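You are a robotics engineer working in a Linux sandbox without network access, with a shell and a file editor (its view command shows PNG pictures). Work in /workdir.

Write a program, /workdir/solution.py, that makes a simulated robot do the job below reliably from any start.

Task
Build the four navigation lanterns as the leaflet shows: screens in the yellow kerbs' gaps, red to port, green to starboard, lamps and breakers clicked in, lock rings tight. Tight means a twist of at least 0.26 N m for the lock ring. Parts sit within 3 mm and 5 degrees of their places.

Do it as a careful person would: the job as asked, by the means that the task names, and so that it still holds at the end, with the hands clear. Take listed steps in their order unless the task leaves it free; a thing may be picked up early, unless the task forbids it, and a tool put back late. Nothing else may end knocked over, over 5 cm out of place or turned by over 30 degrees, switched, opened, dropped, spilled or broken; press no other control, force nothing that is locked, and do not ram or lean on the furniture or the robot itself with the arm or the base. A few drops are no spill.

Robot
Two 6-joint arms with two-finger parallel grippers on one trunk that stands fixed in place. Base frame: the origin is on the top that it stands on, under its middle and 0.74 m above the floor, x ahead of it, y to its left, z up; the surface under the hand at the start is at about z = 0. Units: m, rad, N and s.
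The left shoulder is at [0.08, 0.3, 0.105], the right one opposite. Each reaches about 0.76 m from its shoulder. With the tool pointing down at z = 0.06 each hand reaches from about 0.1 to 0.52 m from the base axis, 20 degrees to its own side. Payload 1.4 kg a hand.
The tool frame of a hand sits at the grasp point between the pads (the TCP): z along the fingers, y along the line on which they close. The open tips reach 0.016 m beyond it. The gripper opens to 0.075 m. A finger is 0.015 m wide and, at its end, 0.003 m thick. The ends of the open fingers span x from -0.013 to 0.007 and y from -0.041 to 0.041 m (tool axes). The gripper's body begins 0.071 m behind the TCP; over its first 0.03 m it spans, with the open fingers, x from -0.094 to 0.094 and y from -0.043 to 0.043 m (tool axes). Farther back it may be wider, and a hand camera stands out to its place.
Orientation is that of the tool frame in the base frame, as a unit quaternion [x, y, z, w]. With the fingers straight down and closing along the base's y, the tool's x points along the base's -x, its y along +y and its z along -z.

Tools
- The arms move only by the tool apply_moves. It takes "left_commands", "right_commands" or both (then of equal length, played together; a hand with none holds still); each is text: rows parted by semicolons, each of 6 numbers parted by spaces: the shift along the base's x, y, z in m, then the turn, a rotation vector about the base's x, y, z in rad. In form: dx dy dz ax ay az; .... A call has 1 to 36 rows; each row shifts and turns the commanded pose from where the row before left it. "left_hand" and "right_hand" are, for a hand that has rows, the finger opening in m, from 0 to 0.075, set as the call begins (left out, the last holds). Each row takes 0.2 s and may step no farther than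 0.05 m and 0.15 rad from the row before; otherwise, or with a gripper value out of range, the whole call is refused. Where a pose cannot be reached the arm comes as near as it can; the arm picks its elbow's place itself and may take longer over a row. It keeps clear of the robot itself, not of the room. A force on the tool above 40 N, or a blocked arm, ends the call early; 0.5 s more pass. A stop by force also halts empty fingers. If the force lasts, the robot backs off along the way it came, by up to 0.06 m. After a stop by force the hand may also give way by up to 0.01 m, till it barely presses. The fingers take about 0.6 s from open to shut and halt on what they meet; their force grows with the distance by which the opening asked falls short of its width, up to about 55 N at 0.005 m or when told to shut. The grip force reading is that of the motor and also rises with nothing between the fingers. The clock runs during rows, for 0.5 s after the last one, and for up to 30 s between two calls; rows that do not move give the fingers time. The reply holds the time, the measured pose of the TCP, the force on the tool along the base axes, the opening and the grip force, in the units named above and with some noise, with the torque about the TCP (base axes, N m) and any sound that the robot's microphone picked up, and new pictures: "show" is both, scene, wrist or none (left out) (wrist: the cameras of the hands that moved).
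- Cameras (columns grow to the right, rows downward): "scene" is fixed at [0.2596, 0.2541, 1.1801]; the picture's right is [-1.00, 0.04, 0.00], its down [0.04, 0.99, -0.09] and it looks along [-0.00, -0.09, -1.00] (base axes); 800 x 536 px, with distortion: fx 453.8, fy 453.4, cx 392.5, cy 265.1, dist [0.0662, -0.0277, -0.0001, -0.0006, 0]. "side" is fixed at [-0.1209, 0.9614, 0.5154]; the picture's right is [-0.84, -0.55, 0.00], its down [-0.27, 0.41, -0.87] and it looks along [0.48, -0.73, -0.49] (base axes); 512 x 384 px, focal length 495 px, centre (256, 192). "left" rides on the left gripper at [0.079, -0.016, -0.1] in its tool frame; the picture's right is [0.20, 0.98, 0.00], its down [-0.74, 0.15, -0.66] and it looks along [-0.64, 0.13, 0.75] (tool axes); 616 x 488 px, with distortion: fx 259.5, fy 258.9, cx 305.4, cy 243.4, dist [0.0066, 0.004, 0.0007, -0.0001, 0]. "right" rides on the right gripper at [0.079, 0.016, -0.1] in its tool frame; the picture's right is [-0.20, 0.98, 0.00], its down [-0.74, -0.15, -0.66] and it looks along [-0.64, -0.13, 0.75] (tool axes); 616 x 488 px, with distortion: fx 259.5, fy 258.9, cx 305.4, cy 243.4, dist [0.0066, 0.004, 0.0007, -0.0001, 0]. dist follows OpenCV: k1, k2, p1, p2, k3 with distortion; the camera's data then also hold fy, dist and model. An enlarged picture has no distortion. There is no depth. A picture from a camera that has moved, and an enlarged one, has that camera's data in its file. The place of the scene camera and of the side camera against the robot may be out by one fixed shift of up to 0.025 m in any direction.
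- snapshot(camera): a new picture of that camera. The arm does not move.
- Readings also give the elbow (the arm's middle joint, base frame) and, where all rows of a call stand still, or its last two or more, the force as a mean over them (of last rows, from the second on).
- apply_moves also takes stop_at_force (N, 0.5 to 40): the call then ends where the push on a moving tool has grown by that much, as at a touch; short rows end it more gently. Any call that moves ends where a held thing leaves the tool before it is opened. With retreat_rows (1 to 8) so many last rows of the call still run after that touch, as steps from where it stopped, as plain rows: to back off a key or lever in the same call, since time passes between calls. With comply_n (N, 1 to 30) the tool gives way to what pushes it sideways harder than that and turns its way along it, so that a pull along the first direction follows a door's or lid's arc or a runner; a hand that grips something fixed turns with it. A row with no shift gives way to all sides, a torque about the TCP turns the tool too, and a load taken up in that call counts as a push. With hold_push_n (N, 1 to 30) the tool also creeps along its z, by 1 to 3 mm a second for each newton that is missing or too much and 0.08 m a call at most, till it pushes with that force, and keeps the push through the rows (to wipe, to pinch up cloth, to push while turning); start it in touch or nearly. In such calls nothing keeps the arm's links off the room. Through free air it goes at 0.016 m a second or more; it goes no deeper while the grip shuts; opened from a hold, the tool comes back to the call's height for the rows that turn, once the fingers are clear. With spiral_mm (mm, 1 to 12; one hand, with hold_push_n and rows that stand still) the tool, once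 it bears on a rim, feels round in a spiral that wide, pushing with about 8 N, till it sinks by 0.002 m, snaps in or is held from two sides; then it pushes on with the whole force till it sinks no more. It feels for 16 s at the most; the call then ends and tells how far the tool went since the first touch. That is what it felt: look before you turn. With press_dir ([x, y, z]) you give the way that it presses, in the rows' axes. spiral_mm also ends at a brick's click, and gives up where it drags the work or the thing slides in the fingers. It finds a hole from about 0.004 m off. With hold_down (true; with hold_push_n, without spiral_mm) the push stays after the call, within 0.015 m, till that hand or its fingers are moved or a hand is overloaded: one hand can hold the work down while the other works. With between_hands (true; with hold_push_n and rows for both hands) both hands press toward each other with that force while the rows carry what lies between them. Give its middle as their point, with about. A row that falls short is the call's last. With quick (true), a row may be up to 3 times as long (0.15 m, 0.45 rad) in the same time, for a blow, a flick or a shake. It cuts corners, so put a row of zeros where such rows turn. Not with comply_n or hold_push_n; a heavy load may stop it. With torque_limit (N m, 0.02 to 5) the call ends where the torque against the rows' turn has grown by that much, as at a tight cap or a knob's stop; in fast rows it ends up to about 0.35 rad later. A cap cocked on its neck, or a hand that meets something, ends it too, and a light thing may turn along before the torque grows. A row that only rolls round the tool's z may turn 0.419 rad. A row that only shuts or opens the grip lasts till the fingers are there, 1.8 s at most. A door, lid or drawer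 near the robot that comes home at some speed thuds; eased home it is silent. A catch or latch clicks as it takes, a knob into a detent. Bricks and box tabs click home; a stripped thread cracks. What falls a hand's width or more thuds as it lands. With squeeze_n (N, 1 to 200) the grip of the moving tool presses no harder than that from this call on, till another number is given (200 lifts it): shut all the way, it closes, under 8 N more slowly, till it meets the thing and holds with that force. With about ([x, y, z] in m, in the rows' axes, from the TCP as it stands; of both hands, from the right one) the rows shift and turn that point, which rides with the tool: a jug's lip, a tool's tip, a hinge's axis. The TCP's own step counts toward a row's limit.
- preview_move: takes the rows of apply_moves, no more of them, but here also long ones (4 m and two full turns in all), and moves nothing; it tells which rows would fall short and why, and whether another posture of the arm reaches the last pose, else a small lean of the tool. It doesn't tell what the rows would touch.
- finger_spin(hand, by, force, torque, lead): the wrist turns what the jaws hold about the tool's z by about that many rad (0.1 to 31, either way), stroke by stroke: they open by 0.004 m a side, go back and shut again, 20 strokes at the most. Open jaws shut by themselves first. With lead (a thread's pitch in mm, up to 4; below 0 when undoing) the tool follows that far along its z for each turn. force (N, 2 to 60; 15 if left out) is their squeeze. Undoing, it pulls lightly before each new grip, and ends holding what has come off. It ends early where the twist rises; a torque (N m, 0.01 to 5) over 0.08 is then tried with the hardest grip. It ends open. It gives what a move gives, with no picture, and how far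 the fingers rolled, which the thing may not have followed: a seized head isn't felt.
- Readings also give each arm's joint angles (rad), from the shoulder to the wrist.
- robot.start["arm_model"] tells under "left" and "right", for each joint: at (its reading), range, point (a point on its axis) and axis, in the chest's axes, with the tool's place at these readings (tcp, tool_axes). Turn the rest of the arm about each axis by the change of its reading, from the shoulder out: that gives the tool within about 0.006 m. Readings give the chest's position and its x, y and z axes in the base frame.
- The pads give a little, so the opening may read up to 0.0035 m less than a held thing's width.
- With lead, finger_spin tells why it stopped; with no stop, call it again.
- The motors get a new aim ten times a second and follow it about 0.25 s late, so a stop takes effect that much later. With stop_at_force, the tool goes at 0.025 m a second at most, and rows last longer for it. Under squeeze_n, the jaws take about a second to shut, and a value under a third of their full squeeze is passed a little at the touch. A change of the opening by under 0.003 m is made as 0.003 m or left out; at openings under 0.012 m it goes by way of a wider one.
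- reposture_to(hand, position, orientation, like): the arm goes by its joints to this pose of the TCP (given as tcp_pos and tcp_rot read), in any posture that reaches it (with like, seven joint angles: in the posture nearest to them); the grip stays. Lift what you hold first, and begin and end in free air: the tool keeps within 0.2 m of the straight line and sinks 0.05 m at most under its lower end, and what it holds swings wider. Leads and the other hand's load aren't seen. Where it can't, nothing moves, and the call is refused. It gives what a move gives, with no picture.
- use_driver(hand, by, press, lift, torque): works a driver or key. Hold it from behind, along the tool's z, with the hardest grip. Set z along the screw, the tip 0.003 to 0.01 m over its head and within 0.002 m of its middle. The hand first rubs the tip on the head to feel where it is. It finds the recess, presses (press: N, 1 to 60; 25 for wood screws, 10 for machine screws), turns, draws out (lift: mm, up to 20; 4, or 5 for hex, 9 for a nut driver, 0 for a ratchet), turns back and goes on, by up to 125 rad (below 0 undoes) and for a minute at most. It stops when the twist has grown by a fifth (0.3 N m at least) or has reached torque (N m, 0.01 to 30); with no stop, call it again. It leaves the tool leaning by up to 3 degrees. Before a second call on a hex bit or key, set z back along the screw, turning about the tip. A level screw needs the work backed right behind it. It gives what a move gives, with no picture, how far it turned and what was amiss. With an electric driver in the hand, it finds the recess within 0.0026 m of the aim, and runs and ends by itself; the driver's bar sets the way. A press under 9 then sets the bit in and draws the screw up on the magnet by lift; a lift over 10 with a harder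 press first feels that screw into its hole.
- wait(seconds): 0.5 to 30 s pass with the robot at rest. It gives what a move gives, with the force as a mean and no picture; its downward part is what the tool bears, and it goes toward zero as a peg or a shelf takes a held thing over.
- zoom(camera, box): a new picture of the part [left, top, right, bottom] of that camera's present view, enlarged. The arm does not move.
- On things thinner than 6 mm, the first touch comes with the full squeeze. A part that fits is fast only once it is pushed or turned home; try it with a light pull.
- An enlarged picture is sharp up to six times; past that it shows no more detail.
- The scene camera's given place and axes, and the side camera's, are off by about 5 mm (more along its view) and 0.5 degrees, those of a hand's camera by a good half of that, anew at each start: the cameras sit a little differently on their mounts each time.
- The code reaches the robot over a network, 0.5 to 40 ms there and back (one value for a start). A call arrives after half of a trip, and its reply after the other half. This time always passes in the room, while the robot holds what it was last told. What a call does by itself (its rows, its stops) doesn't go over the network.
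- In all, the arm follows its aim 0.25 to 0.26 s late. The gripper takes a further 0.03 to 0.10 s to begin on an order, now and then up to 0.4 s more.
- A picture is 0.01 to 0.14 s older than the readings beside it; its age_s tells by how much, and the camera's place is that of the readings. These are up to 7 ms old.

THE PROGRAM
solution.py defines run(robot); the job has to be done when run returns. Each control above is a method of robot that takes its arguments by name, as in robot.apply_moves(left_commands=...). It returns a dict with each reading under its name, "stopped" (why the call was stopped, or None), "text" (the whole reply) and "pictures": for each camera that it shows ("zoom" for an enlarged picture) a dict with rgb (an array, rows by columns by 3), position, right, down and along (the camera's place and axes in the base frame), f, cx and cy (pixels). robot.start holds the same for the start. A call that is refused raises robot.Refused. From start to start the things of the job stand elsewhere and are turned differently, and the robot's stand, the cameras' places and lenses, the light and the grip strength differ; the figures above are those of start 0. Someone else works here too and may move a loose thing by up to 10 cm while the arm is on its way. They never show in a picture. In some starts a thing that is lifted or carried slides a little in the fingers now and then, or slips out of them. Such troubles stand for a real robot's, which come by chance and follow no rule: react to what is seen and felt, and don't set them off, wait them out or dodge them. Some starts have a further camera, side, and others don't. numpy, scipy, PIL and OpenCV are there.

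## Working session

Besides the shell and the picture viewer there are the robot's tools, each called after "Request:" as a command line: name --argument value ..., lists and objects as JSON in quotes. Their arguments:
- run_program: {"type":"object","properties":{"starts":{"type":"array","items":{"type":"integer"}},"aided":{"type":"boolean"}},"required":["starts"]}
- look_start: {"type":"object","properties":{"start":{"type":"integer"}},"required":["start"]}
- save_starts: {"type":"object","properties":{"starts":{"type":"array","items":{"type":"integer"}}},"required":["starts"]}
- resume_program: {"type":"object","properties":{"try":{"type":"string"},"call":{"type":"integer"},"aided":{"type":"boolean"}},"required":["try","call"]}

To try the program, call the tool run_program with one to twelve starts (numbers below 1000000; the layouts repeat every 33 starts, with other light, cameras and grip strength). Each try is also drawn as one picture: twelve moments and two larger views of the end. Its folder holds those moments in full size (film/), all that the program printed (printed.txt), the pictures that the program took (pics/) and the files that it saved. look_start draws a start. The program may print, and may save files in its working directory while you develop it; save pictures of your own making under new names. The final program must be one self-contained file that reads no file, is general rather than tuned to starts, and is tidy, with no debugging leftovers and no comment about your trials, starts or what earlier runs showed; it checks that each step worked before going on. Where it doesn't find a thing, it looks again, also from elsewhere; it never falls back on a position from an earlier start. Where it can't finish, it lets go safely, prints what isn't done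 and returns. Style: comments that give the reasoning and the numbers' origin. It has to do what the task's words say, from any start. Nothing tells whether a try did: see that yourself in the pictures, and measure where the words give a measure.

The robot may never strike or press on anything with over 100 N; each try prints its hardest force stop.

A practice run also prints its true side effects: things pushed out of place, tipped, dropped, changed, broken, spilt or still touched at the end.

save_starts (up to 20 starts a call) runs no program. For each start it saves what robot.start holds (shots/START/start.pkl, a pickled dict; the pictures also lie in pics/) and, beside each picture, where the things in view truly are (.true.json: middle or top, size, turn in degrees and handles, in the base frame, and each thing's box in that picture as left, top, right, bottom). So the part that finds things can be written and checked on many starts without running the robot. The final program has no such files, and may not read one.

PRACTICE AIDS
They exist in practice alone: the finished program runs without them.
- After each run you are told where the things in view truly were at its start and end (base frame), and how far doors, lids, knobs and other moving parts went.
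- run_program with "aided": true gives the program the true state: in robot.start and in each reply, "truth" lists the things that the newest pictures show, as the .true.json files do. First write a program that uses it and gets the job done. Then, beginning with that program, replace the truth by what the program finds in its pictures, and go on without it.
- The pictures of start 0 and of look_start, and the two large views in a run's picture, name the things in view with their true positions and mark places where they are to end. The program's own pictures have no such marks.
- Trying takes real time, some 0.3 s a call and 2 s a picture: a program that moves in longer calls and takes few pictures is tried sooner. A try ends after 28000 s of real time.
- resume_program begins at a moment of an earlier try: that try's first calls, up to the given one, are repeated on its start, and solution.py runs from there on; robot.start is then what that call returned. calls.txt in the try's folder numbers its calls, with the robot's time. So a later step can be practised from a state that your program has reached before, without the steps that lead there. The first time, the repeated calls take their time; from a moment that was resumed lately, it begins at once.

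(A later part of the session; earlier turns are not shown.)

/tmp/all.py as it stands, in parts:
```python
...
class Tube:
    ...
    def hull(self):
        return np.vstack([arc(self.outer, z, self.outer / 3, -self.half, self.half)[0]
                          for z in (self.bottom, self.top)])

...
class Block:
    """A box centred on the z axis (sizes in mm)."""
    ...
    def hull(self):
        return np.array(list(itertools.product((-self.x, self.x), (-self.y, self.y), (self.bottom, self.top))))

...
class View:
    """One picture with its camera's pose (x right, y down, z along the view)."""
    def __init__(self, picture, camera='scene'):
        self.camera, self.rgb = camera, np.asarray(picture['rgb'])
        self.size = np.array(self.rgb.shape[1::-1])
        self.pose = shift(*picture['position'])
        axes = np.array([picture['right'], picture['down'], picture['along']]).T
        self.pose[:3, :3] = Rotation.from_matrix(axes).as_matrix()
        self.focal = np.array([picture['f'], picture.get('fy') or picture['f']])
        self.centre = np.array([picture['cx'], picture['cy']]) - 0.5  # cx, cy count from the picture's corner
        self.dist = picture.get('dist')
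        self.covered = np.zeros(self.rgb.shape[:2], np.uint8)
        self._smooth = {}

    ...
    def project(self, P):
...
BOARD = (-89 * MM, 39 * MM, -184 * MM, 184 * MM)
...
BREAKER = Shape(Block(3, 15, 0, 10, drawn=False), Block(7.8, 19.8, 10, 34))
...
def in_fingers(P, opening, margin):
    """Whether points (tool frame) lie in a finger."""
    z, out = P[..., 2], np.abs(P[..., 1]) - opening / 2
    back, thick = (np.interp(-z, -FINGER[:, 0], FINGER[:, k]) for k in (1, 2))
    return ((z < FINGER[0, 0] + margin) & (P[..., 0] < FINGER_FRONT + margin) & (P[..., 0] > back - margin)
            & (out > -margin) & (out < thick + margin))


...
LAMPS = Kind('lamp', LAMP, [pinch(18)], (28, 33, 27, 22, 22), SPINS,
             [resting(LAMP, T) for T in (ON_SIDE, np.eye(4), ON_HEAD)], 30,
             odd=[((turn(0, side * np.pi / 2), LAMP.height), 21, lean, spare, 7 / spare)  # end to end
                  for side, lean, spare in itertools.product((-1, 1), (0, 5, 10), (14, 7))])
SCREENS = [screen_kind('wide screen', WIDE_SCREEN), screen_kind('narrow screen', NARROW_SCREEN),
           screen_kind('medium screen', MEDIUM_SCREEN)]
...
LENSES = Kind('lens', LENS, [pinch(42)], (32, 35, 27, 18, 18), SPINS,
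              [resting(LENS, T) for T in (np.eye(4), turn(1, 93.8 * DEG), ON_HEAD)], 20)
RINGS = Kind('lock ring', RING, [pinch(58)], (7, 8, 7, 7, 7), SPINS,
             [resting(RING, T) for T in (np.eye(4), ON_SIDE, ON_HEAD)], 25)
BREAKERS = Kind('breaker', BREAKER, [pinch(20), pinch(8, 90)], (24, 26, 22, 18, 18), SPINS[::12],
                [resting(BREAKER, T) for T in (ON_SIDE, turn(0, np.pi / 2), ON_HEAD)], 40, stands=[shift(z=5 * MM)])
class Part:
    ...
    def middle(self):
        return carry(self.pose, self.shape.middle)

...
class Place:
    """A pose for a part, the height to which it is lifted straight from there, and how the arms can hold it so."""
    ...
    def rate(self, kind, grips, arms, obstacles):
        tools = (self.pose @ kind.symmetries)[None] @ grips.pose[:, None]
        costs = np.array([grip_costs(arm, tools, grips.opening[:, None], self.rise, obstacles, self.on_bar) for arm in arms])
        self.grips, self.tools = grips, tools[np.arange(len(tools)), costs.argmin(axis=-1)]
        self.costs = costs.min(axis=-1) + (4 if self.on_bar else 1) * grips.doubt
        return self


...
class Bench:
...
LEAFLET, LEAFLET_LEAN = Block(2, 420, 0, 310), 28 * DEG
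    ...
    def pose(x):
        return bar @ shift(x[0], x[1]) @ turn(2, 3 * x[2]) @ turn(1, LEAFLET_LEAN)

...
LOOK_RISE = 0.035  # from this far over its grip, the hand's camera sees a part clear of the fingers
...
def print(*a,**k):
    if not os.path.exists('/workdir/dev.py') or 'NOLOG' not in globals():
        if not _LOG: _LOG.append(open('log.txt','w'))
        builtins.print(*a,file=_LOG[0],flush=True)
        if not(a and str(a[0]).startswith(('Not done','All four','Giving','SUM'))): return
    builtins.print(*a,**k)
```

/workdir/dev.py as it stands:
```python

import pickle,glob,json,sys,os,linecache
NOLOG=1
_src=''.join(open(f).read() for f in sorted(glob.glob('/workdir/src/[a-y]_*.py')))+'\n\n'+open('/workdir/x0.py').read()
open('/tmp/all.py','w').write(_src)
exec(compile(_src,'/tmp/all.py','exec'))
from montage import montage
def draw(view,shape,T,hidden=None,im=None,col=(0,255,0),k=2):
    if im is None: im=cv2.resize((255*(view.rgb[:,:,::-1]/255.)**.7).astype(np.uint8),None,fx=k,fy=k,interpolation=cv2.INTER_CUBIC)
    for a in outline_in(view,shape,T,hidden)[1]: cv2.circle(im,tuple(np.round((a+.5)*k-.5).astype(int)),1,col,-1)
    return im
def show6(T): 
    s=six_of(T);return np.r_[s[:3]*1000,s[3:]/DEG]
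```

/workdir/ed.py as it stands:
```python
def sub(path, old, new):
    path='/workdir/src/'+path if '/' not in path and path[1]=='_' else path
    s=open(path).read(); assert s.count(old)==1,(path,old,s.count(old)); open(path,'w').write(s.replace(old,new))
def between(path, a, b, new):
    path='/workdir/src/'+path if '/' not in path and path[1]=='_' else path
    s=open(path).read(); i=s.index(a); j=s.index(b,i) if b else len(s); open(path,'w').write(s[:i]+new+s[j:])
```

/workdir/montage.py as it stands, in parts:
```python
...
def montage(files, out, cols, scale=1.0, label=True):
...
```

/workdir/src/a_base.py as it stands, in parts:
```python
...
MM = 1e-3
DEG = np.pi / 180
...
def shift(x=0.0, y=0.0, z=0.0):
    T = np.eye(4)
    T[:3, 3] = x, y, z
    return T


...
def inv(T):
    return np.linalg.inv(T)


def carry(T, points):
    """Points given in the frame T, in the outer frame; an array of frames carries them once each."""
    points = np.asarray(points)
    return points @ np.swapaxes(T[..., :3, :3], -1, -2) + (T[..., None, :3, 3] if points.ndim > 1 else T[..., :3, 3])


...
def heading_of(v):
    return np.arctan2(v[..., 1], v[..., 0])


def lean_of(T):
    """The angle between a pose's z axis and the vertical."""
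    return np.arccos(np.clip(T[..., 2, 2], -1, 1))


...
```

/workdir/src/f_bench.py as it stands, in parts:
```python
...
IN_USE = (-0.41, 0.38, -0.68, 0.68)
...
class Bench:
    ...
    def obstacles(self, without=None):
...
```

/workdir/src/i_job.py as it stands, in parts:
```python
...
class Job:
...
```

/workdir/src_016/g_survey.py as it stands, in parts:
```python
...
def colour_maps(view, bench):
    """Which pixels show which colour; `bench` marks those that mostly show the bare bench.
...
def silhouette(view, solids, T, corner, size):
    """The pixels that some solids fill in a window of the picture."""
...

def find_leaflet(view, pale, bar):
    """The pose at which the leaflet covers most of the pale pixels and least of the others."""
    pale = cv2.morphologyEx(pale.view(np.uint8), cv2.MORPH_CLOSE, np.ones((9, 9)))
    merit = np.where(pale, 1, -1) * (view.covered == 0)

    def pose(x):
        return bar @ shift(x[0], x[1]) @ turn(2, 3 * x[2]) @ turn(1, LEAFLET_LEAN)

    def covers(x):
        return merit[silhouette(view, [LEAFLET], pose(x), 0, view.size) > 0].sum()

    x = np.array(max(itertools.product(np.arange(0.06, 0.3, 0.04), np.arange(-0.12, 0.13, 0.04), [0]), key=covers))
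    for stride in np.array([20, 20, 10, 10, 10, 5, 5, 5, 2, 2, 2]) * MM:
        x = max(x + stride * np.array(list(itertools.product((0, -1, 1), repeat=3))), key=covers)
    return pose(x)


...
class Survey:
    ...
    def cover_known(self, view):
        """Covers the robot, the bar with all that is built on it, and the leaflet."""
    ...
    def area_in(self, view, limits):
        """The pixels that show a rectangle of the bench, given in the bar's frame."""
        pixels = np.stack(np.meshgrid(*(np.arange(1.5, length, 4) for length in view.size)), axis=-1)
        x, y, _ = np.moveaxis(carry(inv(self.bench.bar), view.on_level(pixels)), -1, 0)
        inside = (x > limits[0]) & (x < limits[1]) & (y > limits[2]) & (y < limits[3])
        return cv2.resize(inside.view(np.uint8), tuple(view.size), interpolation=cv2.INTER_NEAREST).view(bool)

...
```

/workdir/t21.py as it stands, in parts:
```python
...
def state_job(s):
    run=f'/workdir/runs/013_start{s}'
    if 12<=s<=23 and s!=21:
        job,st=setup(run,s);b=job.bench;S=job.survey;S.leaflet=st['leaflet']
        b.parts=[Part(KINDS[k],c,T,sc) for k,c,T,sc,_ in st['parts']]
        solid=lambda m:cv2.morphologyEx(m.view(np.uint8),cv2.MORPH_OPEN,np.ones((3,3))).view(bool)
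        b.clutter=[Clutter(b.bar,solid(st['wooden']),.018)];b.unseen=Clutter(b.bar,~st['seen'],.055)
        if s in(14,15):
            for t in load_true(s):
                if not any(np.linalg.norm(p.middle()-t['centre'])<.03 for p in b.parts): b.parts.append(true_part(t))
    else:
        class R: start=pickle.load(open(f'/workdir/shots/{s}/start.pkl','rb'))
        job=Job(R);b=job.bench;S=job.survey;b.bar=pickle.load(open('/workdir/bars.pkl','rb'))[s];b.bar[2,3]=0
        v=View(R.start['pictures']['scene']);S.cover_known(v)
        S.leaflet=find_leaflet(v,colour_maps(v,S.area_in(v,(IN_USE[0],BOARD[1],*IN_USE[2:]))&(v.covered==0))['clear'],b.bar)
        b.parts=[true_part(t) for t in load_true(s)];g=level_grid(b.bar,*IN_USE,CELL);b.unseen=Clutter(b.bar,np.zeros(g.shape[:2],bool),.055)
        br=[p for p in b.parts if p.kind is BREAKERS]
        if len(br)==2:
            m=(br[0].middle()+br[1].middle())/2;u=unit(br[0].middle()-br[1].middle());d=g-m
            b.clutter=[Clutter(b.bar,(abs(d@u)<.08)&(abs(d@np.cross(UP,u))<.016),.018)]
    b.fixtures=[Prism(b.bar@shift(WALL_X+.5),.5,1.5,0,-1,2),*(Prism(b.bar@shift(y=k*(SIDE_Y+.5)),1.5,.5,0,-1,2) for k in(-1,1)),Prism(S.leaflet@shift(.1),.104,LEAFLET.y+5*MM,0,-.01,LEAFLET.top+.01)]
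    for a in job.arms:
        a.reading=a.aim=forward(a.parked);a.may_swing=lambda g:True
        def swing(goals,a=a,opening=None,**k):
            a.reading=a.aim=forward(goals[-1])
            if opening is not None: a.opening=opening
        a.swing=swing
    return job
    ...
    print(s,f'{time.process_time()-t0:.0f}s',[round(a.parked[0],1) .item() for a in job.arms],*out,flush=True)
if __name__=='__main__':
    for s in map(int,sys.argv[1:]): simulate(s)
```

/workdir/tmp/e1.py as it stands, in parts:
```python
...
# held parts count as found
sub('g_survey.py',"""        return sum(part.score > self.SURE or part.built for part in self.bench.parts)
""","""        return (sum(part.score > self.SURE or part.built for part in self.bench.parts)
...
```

View /workdir/tmp/m.jpg

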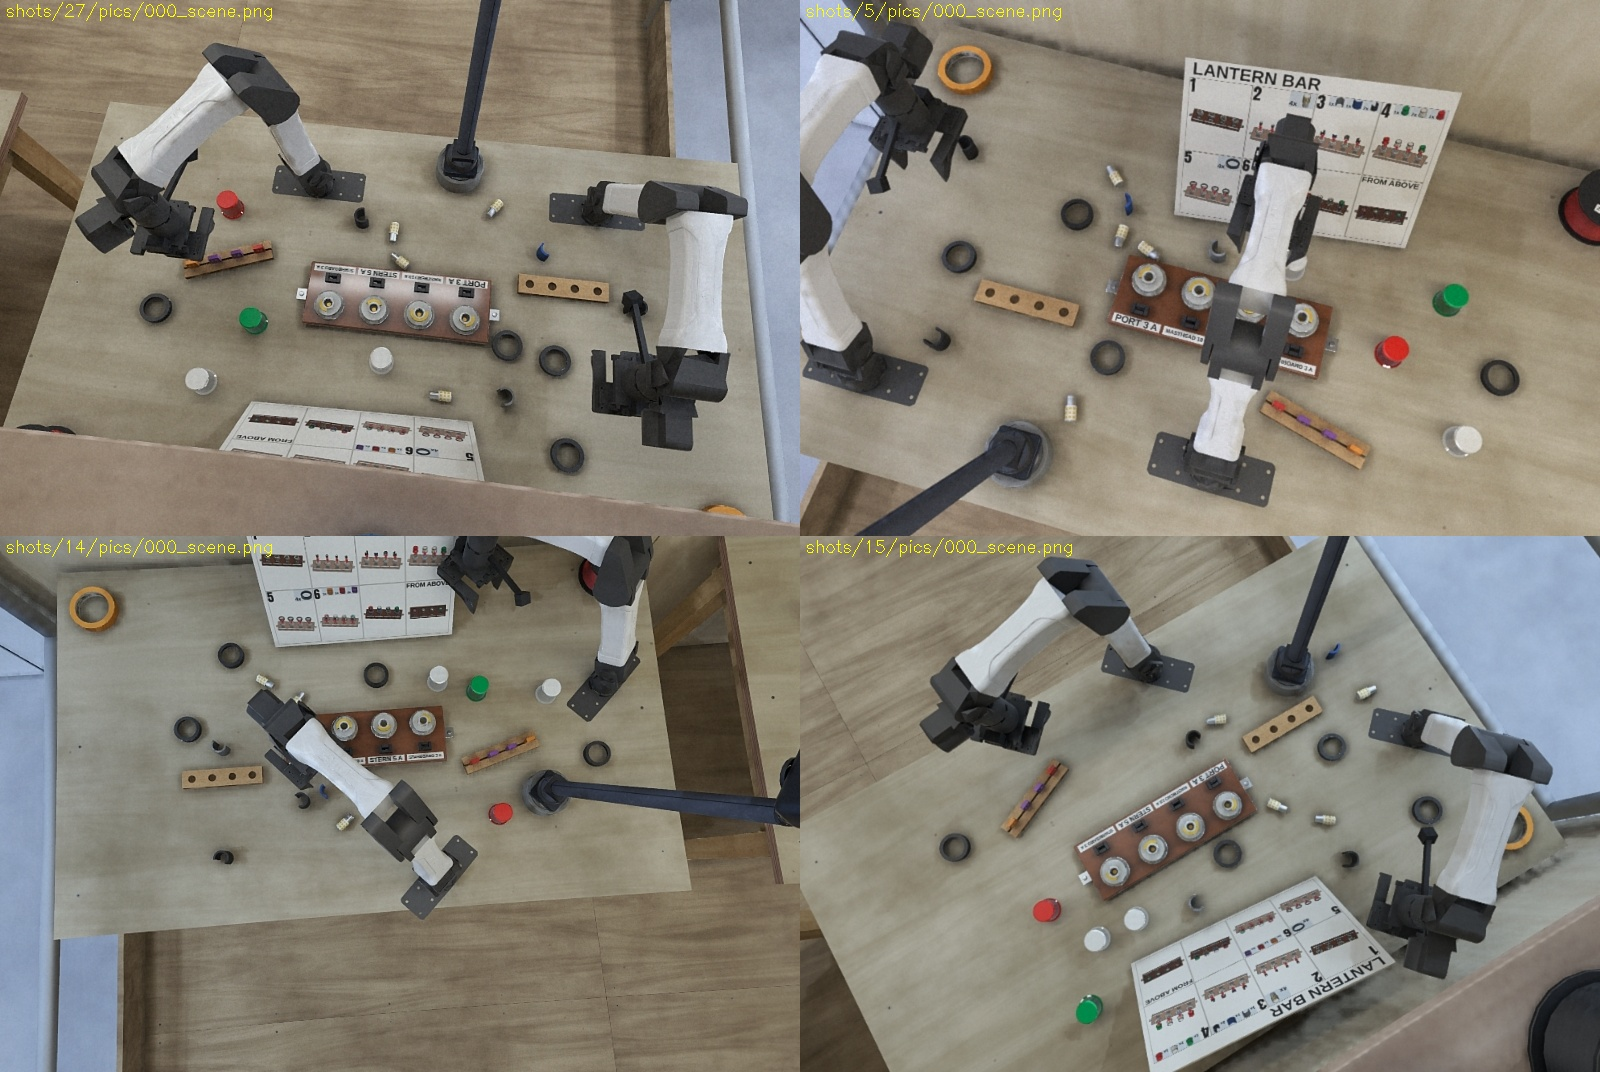

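```bash
cd /workdir && cat > t23.py <<'EOF'
from t21 import *
def why(s,xy,k=0):
    job=state_job(s);b=job.bench;H=job.hands
    p=min(b.parts,key=lambda p:np.linalg.norm(p.middle()[:2]*1000-xy));kind=p.kind
    print(s,p,p.middle()*1000,'axis',heading_of(p.pose[:3,2])/DEG)
    obs=b.obstacles(p)
    print(' near',[(str(o),(o.middle()*1000).round()) for o in b.parts if o is not p and np.linalg.norm(o.middle()-p.middle())<.09], 'bar coords',carry(inv(b.bar),p.middle())*1000)
    for name,g in(('usual',kind.grips),('odd',kind.odd_grips)):
        P=Place(p.pose,LOOK_RISE).rate(kind,g,job.arms,obs);P0=Place(p.pose,LOOK_RISE).rate(kind,g,job.arms,[]);P1=Place(p.pose,.01).rate(kind,g,job.arms,obs)
        print(' ',name,P.costs.min(axis=1),'no obstacles',P0.costs.min(axis=1),'rise 10',P1.costs.min(axis=1), [round(180-lean_of(P0.tools[a,P0.costs[a].argmin()])/DEG) for a in (0,1)])
for s,xy in((27,(483,1)),(5,(390,-98)),(12,(633,-469)),(14,(672,225)),(14,(585,209)),(14,(775,231)),(14,(729,426)),(15,(783,-228))): why(s,xy)
EOF
python t23.py
```

```text
27 white lamp [483.0   1.0   8.6] axis -90.0
 near [] bar coords [152.8  94.5   8.6]
  usual [inf inf] no obstacles [1.2 1.2] rise 10 [inf inf] [30, 30]
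  odd [inf inf] no obstacles [1.4 1.4] rise 10 [inf inf] [25, 25]
5 white lamp [390.0 -98.0   8.6] axis -114.0
 near [('white lamp', array([404.0, -39.0,   9.0]))] bar coords [ 50.5 158.6   8.6]
  usual [inf inf] no obstacles [1.0 0.2] rise 10 [inf inf] [15, 0]
  odd [inf inf] no obstacles [1.3 0.8] rise 10 [inf inf] [25, 0]
12 red breaker [ 633.1 -469.4   22.0] axis 0.0
 near [] bar coords [ 293.1 -611.7   22.0]
  usual [inf 1.1] no obstacles [inf 1.1] rise 10 [inf 1.0] [0, 45]
  odd [inf 1.7] no obstacles [inf 1.7] rise 10 [inf 1.7] [180, 40]
14 white lamp [672.5 225.3   8.6] axis 0.0
 near [('white lamp', array([585.0, 209.0,   9.0]))] bar coords [129.0 225.6   8.6]
  usual [inf inf] no obstacles [1.8 inf] rise 10 [inf inf] [45, 90]
  odd [inf inf] no obstacles [2.6 inf] rise 10 [4.2 inf] [45, 90]
14 white lamp [585.5 208.8   8.6] axis 90.0
 near [('white lamp', array([672.0, 225.0,   9.0]))] bar coords [ 79.4 152.3   8.6]
  usual [inf inf] no obstacles [inf inf] rise 10 [inf inf] [90, 90]
  odd [1.5 inf] no obstacles [1.5 inf] rise 10 [1.3 inf] [25, 90]
14 black lock ring [774.9 230.7   7.0] axis 0.0
 near [] bar coords [197.5 302.0   7.0]
  usual [inf inf] no obstacles [inf inf] rise 10 [inf inf] [0, 0]
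  odd [inf inf] no obstacles [inf inf] rise 10 [inf inf] [180, 180]
14 black lock ring [728.7 425.9   7.0] axis 0.0
 near [] bar coords [ 26.5 406.9   7.0]
  usual [inf inf] no obstacles [inf inf] rise 10 [inf inf] [0, 0]
  odd [inf inf] no obstacles [inf inf] rise 10 [inf inf] [180, 180]
15 green lens [ 783.3 -228.4   25.0] axis 0.0
 near [] bar coords [ 208.9 -310.8   25.0]
  usual [inf inf] no obstacles [inf inf] rise 10 [inf inf] [0, 0]
  odd [inf inf] no obstacles [inf inf] rise 10 [inf inf] [180, 180]
```

```bash
cd /workdir && cat > t24.py <<'EOF'
from t21 import *
ims=[]
for s in (27,5,14):
    job=state_job(s);b=job.bench;S=job.survey
    v=View(pickle.load(open(f'/workdir/shots/{s}/start.pkl','rb'))['pictures']['scene'])
    im=v.rgb[:,:,::-1].copy()
    cv2.polylines(im,[cv2.convexHull(v.project(carry(S.leaflet,LEAFLET.hull())).astype(np.int32))],True,(0,255,0),1)
    print(s,show6(inv(b.bar)@S.leaflet),show6(b.bar))
    for p in b.parts:
        if p.kind is LAMPS: draw(v,p.shape,p.pose,im=im,k=1,col=(0,0,255))
    c=v.project({27:np.array([.483,0,0]),5:np.array([.39,-.098,0]),14:np.array([.65,.22,0])}[s]).astype(int)
    ims.append(cv2.resize(cv2.getRectSubPix(im,(260,260),tuple(map(float,c))),None,fx=2,fy=2,interpolation=cv2.INTER_CUBIC))
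montage(ims,'tmp/m.jpg',3)
# nominal reach
job=state_job(0)
for kind in (RINGS,LENSES,LAMPS,SCREENS[0],BREAKERS):
    out=[]
    for r in np.arange(.6,.78,.01):
        T=shift(.06+r,.3)@(kind.stands+kind.rests)[0]
        out.append(min(Place(T,LOOK_RISE).rate(kind,g,job.arms,[]).costs.min() for g in(kind.grips,kind.odd_grips)))
    print(kind.name,np.array(out))
EOF
python t24.py; grep -n "lamp" runs/016_start27/log.txt | head -20
```

```text
27 [135.0 -57.0   0.0  -0.0  28.0   0.0] [330.7 -94.2   0.0  -0.0   0.0   0.3]
5 [177.0 -79.0   0.0  -1.5  28.0   5.9] [ 340.5 -256.9    0.0   -0.0   -0.0    0.4]
14 [218.0 -13.0   0.0  -0.1  28.0   0.5] [421.5 157.7   0.0   0.0   0.0 -45.1]
lock ring [2.1 2.3 2.4 2.5 2.7 8.0 inf inf inf inf inf inf inf inf inf inf inf inf inf]
lens [1.1 1.1 1.2 1.4 1.5 1.6 1.8 2.7 3.0 3.2 4.8 inf inf inf inf inf inf inf inf]
lamp [1.7 1.7 1.8 1.9 2.2 5.3 inf inf inf inf inf inf inf inf inf inf inf inf inf]
wide screen [1.1 1.1 1.2 1.2 1.5 2.0 2.1 2.3 3.1 5.3 inf inf inf inf inf inf inf inf inf]
breaker [1.1 1.1 1.2 1.4 1.6 1.6 1.8 2.7 3.4 inf inf inf inf inf inf inf inf inf inf]
21:   survey #19 c65 scene 20 20 ['white lamp 0.63']
22:== port lamp t=130
23:   white lamp 0.82 [ 154.6 -120.9    8.6] [('L', 45, 45, 18, 0.0, 11.2, 343, 315), ('L', 0, 0, 18, 0.0, 7.4, 330, 40)]
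29:   white lamp 1.00 [343.9 315.5  21.0] [('L', 0, 0, 18, 0.0, 7.4, 330, 40)]
44:== masthead lamp t=236
45:   white lamp 0.73 [ 216.7 -100.4    8.6] [('L', 0, 0, 18, 0.8, 9.5, 165, -66), ('L', 45, 45, 18, 0.0, 10.0, 105, -105), ('R', 0, 0, 18, 0.0, 7.3, 330, -49)]
51:   white lamp 1.00 [165.3 -45.2   8.6] [('L', 45, 45, 18, 0.0, 10.1, 105, -105), ('R', 0, 0, 18, 0.0, 7.3, 330, -49)]
57:   white lamp 1.00 [ 105.6 -105.4   21.0] [('R', 0, 0, 18, 0.0, 7.3, 330, -49)]
72:== stern lamp t=341
73:   white lamp 0.83 [75.1 87.9  8.6] [('L', 45, 45, 18, 0.0, 24.8, 105, -105), ('R', 0, 0, 18, 0.0, 7.2, 330, -139)]
79:   white lamp 1.00 [ 105.6 -105.4   21.0] [('R', 0, 0, 18, 0.0, 7.2, 330, -139)]
94:== starboard lamp t=424
95:starboard lamp: no arm can bring the part there
96:== starboard lamp t=424
97:starboard lamp: no arm can bring the part there
98:== starboard lamp t=424
99:starboard lamp: no arm can bring the part there
100:== starboard lamp t=424
101:starboard lamp: no arm can bring the part there
102:== starboard lamp t=424
```

View /workdir/tmp/m.jpg

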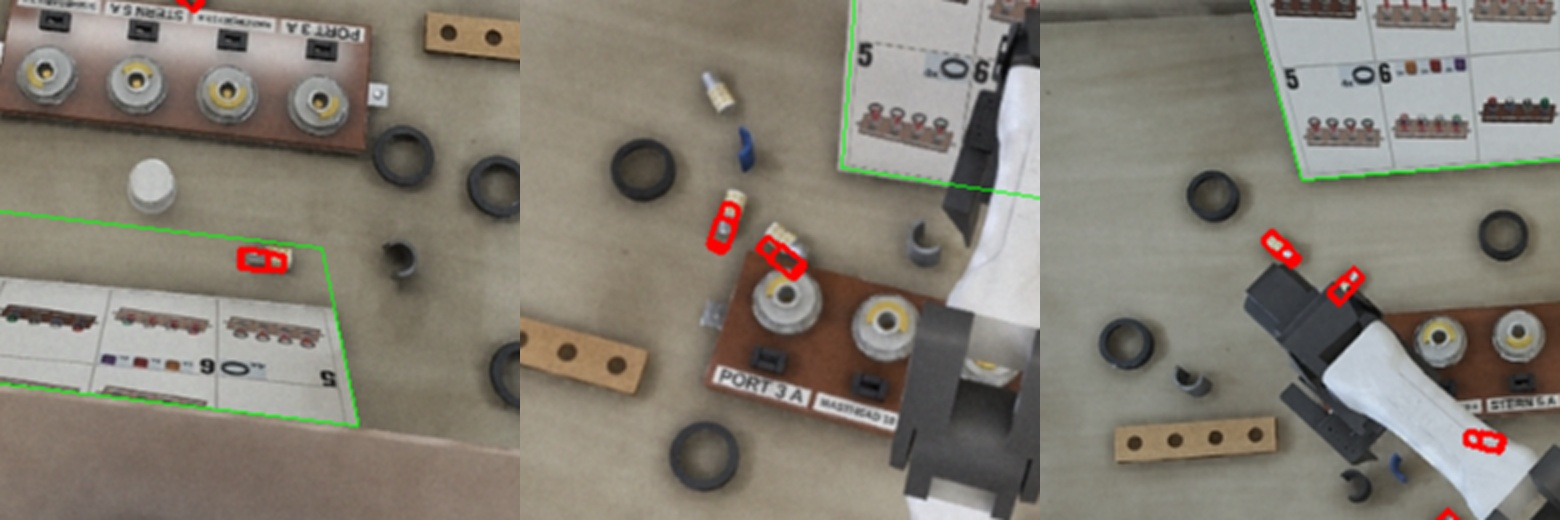

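```bash
cd /workdir && cat > e2.py <<'EOF'
from ed import *
between('g_survey.py','def find_leaflet','    def pose(x)','''def find_leaflet(view, pale, bar):
    """The pose at which the leaflet covers most of the pale pixels, and its lower part few others.

    Its upper part may be behind the wall.
    """
    pale = cv2.morphologyEx(pale.view(np.uint8), cv2.MORPH_CLOSE, np.ones((9, 9))).view(bool)
    merits = ((LEAFLET, np.where(pale, 1, -0.1) * (view.covered == 0)),
              (Block(2, 420, 0, 80), -1.0 * (~pale & (view.covered == 0))))

''')
sub('g_survey.py','''        return merit[silhouette(view, [LEAFLET], pose(x), 0, view.size) > 0].sum()''',
'''        return sum(merit[silhouette(view, [piece], pose(x), 0, view.size) > 0].sum() for piece, merit in merits)''')
EOF
python e2.py; cat > t25.py <<'EOF'
from t21 import *
ims=[]
for s in range(33):
    class R: start=pickle.load(open(f'/workdir/shots/{s}/start.pkl','rb'))
    job=Job(R);b=job.bench;S=job.survey;b.bar=pickle.load(open('/workdir/bars.pkl','rb'))[s];b.bar[2,3]=0
    v=View(R.start['pictures']['scene']);S.cover_known(v)
    L=find_leaflet(v,colour_maps(v,S.area_in(v,(IN_USE[0],BOARD[1],*IN_USE[2:]))&(v.covered==0))['clear'],b.bar)
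    im=v.rgb[:,:,::-1].copy()
    cv2.polylines(im,[cv2.convexHull(v.project(carry(L,LEAFLET.hull())).astype(np.int32))],True,(0,255,0),2)
    cv2.putText(im,str(s),(10,40),0,1.5,(0,255,255),3)
    print(s,show6(inv(b.bar)@L)[[0,1,5]],end='; ')
    ims.append(im)
montage(ims,'tmp/m.jpg',6,.33)
EOF
python t25.py
```

```text
0 [228.0  75.0  -1.3]; 1 [170.0  23.0  -8.3]; 2 [167.0  31.0   0.2]; 3 [220.0 -88.0   0.5]; 4 [163.0  45.0  -2.9]; 5 [177.0 -79.0   5.9]; 6 [80.0 -7.0 -0.8]; 7 [185.0  22.0  -1.2]; 8 [220.0 -43.0  -1.7]; 9 [205.0  45.0   2.9]; 10 [203.0 -46.0  -0.7]; 11 [207.0 -43.0   3.5]; 12 [197.0   2.0  -0.2]; 13 [223.0   7.0  -7.1]; 14 [220.0 -12.0   0.5]; 15 [200.0  10.0  -5.6]; 16 [213.0  53.0  -1.2]; 17 [155.0 -57.0   2.5]; 18 [ 177.0 -112.0    1.2]; 19 [227.0 -85.0  -1.0]; 20 [208.0  37.0   3.9]; 21 [205.0   3.0   0.3]; 22 [212.0 -37.0  -3.5]; 23 [180.0 -58.0  -6.1]; 24 [182.0  27.0  -1.5]; 25 [195.0  -8.0   2.2]; 26 [190.0 -25.0   0.5]; 27 [193.0 -47.0   1.5]; 28 [200.0  18.0  -8.8]; 29 [190.0 -80.0  -0.8]; 30 [202.0  87.0   5.6]; 31 [220.0  10.0   0.8]; 32 [ 203.0 -127.0   -2.4]; 
```

View /workdir/tmp/m.jpg

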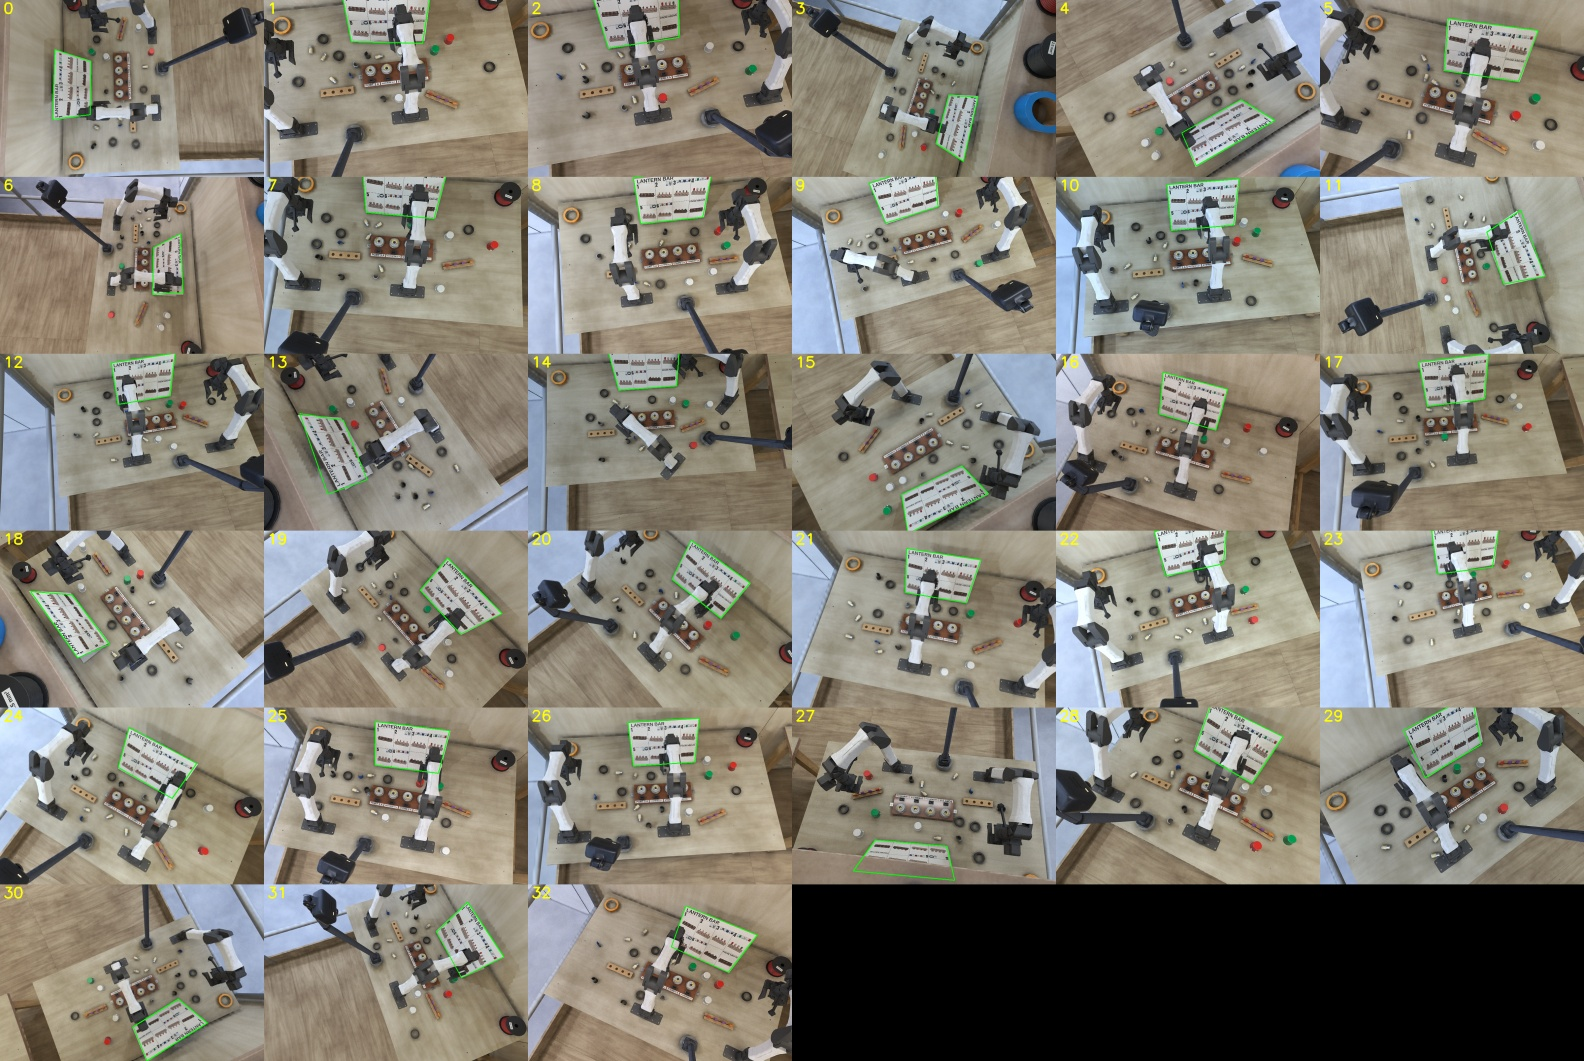

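```bash
cd /workdir && cat > t25b.py <<'EOF'
from t21 import *
ims=[]
for s in (6,13):
    class R: start=pickle.load(open(f'/workdir/shots/{s}/start.pkl','rb'))
    job=Job(R);b=job.bench;S=job.survey;b.bar=pickle.load(open('/workdir/bars.pkl','rb'))[s];b.bar[2,3]=0
    v=View(R.start['pictures']['scene']);S.cover_known(v)
    pale=colour_maps(v,S.area_in(v,(IN_USE[0],BOARD[1],*IN_USE[2:]))&(v.covered==0))['clear']
    L=find_leaflet(v,pale,b.bar)
    im=v.rgb[:,:,::-1].copy();im[pale]=(im[pale]*[1,.5,1]).astype(np.uint8);im[v.covered>0]//=2
    cv2.polylines(im,[cv2.convexHull(v.project(carry(L,LEAFLET.hull())).astype(np.int32))],True,(0,255,0),2)
    ims.append(im)
montage(ims,'tmp/m.jpg',2,1)
EOF
python t25b.py; df -h /workdir | tail -1; ls runs/016_start24/pics | wc -l
```

```text
/dev/vda        252G  5.5G   76G   7% /
1282
```

View /workdir/tmp/m.jpg

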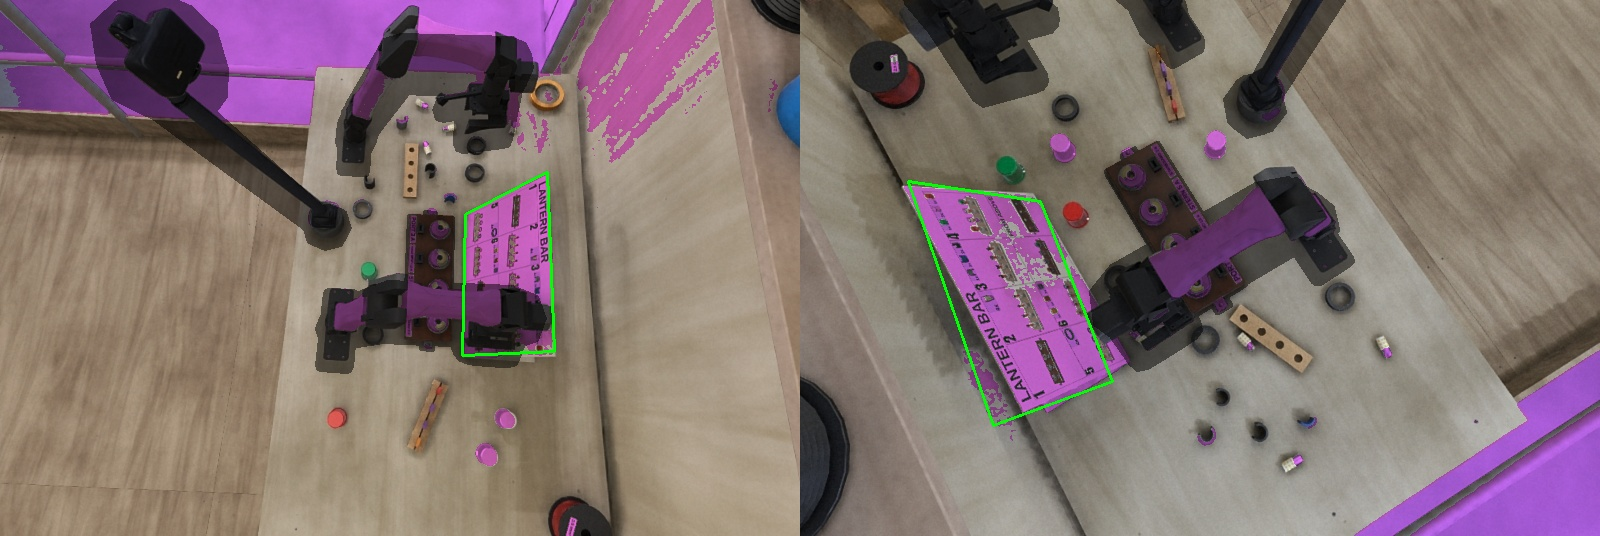

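```bash
cd /workdir && sed -i 's/np.where(pale, 1, -0.1)/np.where(pale, 1, -0.5)/' src/g_survey.py && python t25.py | tr ';' '\n' | sed -n '7p;14p;28p' && cat > t26.py <<'EOF'
from dev import *
import dev
def load(f):
    d=pickle.load(open(f,'rb'));rgb=cv2.imdecode(d['jpg'],1)
    v=View({'rgb':rgb,'position':d['pose'][:3,3],'right':d['pose'][:3,0],'down':d['pose'][:3,1],'along':d['pose'][:3,2],'f':d['focal'][0],'fy':d['focal'][1],'cx':d['centre'][0]+.5,'cy':d['centre'][1]+.5,'dist':d['dist']},'left')
    v.tool,v.opening=d['tool'],d['opening'];d['name']=f.split('start')[1].replace('/fit','#')[:-4]
    d['S']=getattr(dev,d['shape']);return v,d
def samples(run,tag,shape=None):
    for j in sorted(glob.glob(f'/workdir/runs/{run}_start*/fit*_{tag}.jpg')):
        f=j[:j.rindex('_')]+'.pkl'
        if os.path.exists(f):
            d=pickle.load(open(f,'rb'))
            if shape is None or d['shape'] in shape: yield load(f)
def crop(v,im,P,size=260,k=1):
    px=v.project(P);c=(px.min(0)+px.max(0))/2;w=np.ptp(px,axis=0).max()*1.35
    M=np.c_[np.eye(2)*size/w/k,size/2-(c+.5)*size/w];return cv2.warpAffine(im,M,(size,size),flags=cv2.INTER_AREA)
if __name__=='__main__':
    ims=[];last=None
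    for v,d in samples('016','hold',['BREAKER']):
        if d['name'].split('#')[0]==last and len(ims)%3: continue
        last=d['name'].split('#')[0]
        hidden=lambda P:in_fingers(carry(inv(v.tool),P),v.opening,.7*MM)
        im=crop(v,draw(v,BREAKER,d['fit'],hidden,k=1),carry(d['fit'],BREAKER.hull),300);cv2.putText(im,d['name'],(3,15),0,.5,(0,255,255),1);ims.append(im)
    print(len(ims));montage(ims[:20],'tmp/m.jpg',5)
EOF
python t26.py
```

```text
 6 [80.0 -7.0 -0.8]
 13 [203.0  -7.0   0.2]
 27 [192.0 -45.0   1.2]
17
```

View /workdir/tmp/m.jpg

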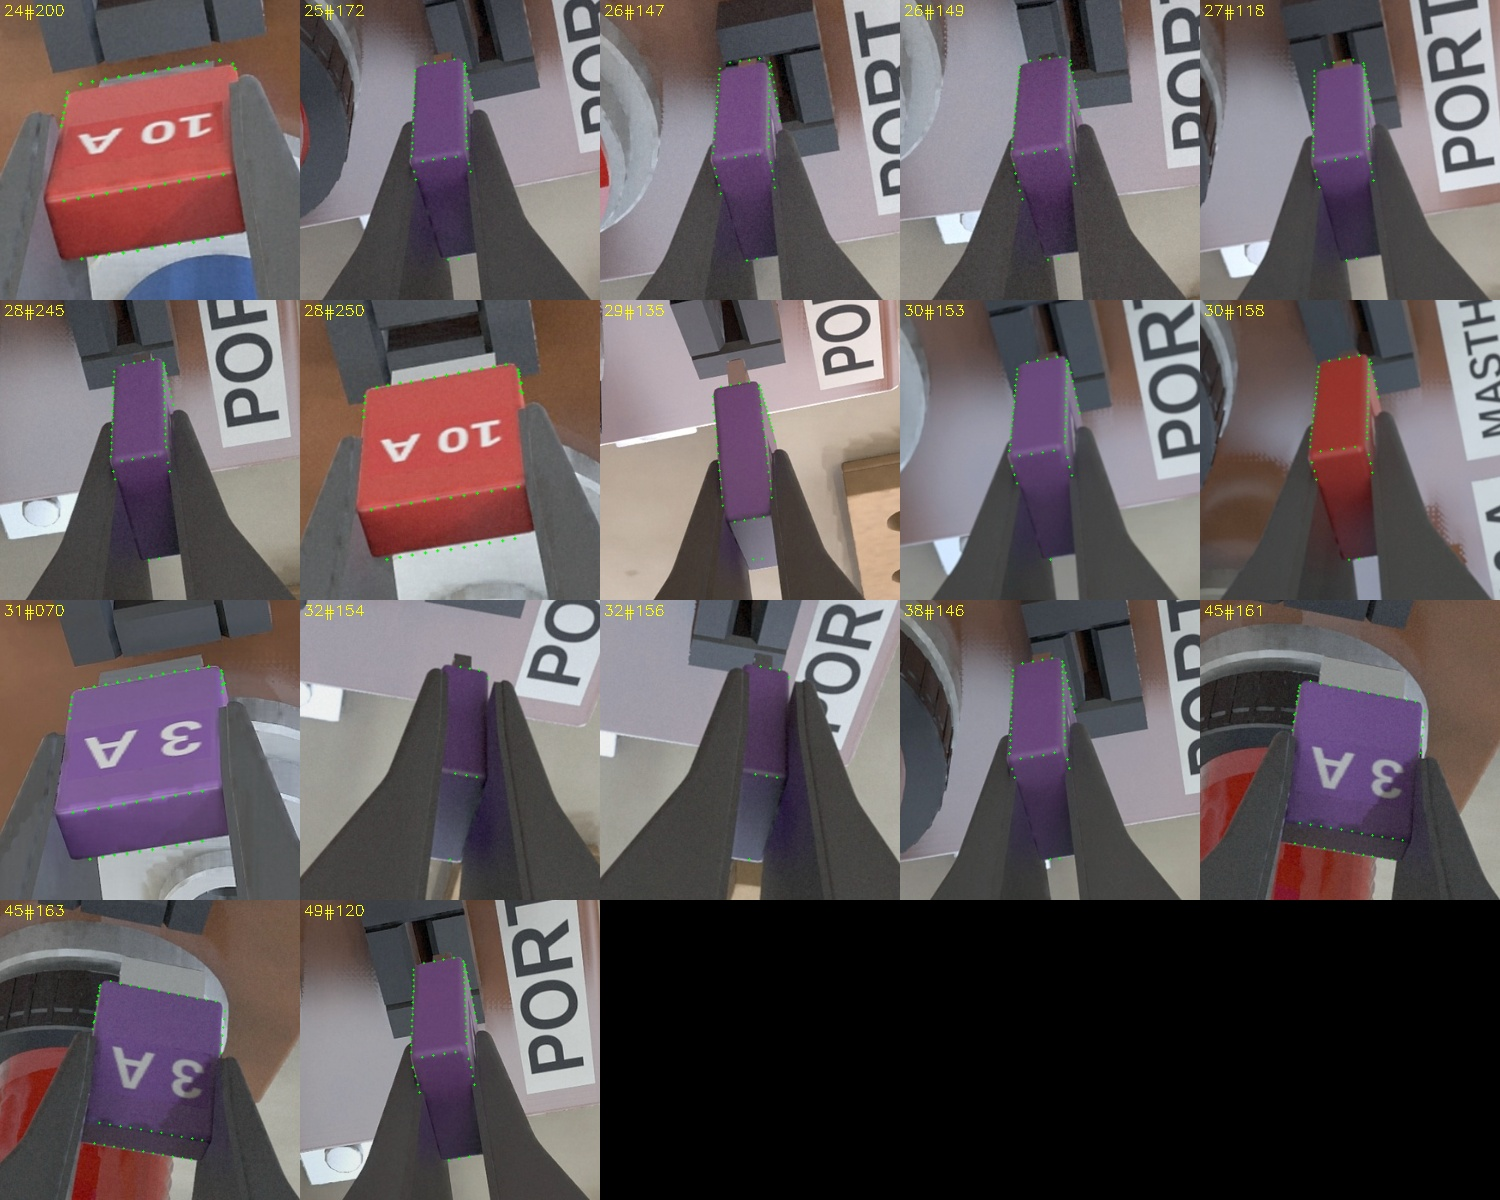

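```bash
cd /workdir && cat > t27.py <<'EOF'
from t26 import *
shapes=sys.argv[2].split(',');tag=sys.argv[1];step=int(sys.argv[3]);ims=[]
for k,(v,d) in enumerate(samples(sys.argv[4] if len(sys.argv)>4 else '016',tag,shapes)):
    if k%step: continue
    hidden=(lambda P:in_fingers(carry(inv(v.tool),P),v.opening,.7*MM)) if tag=='hold' else None
    im=crop(v,draw(v,d['S'],d['fit'],hidden,k=1),carry(d['fit'],d['S'].hull),300);cv2.putText(im,d['name'],(3,15),0,.5,(0,255,255),1);ims.append(im)
print(len(ims));montage(ims[:20],'tmp/m.jpg',5)
EOF
python t27.py hold LAMP 8
```

```text
15
```

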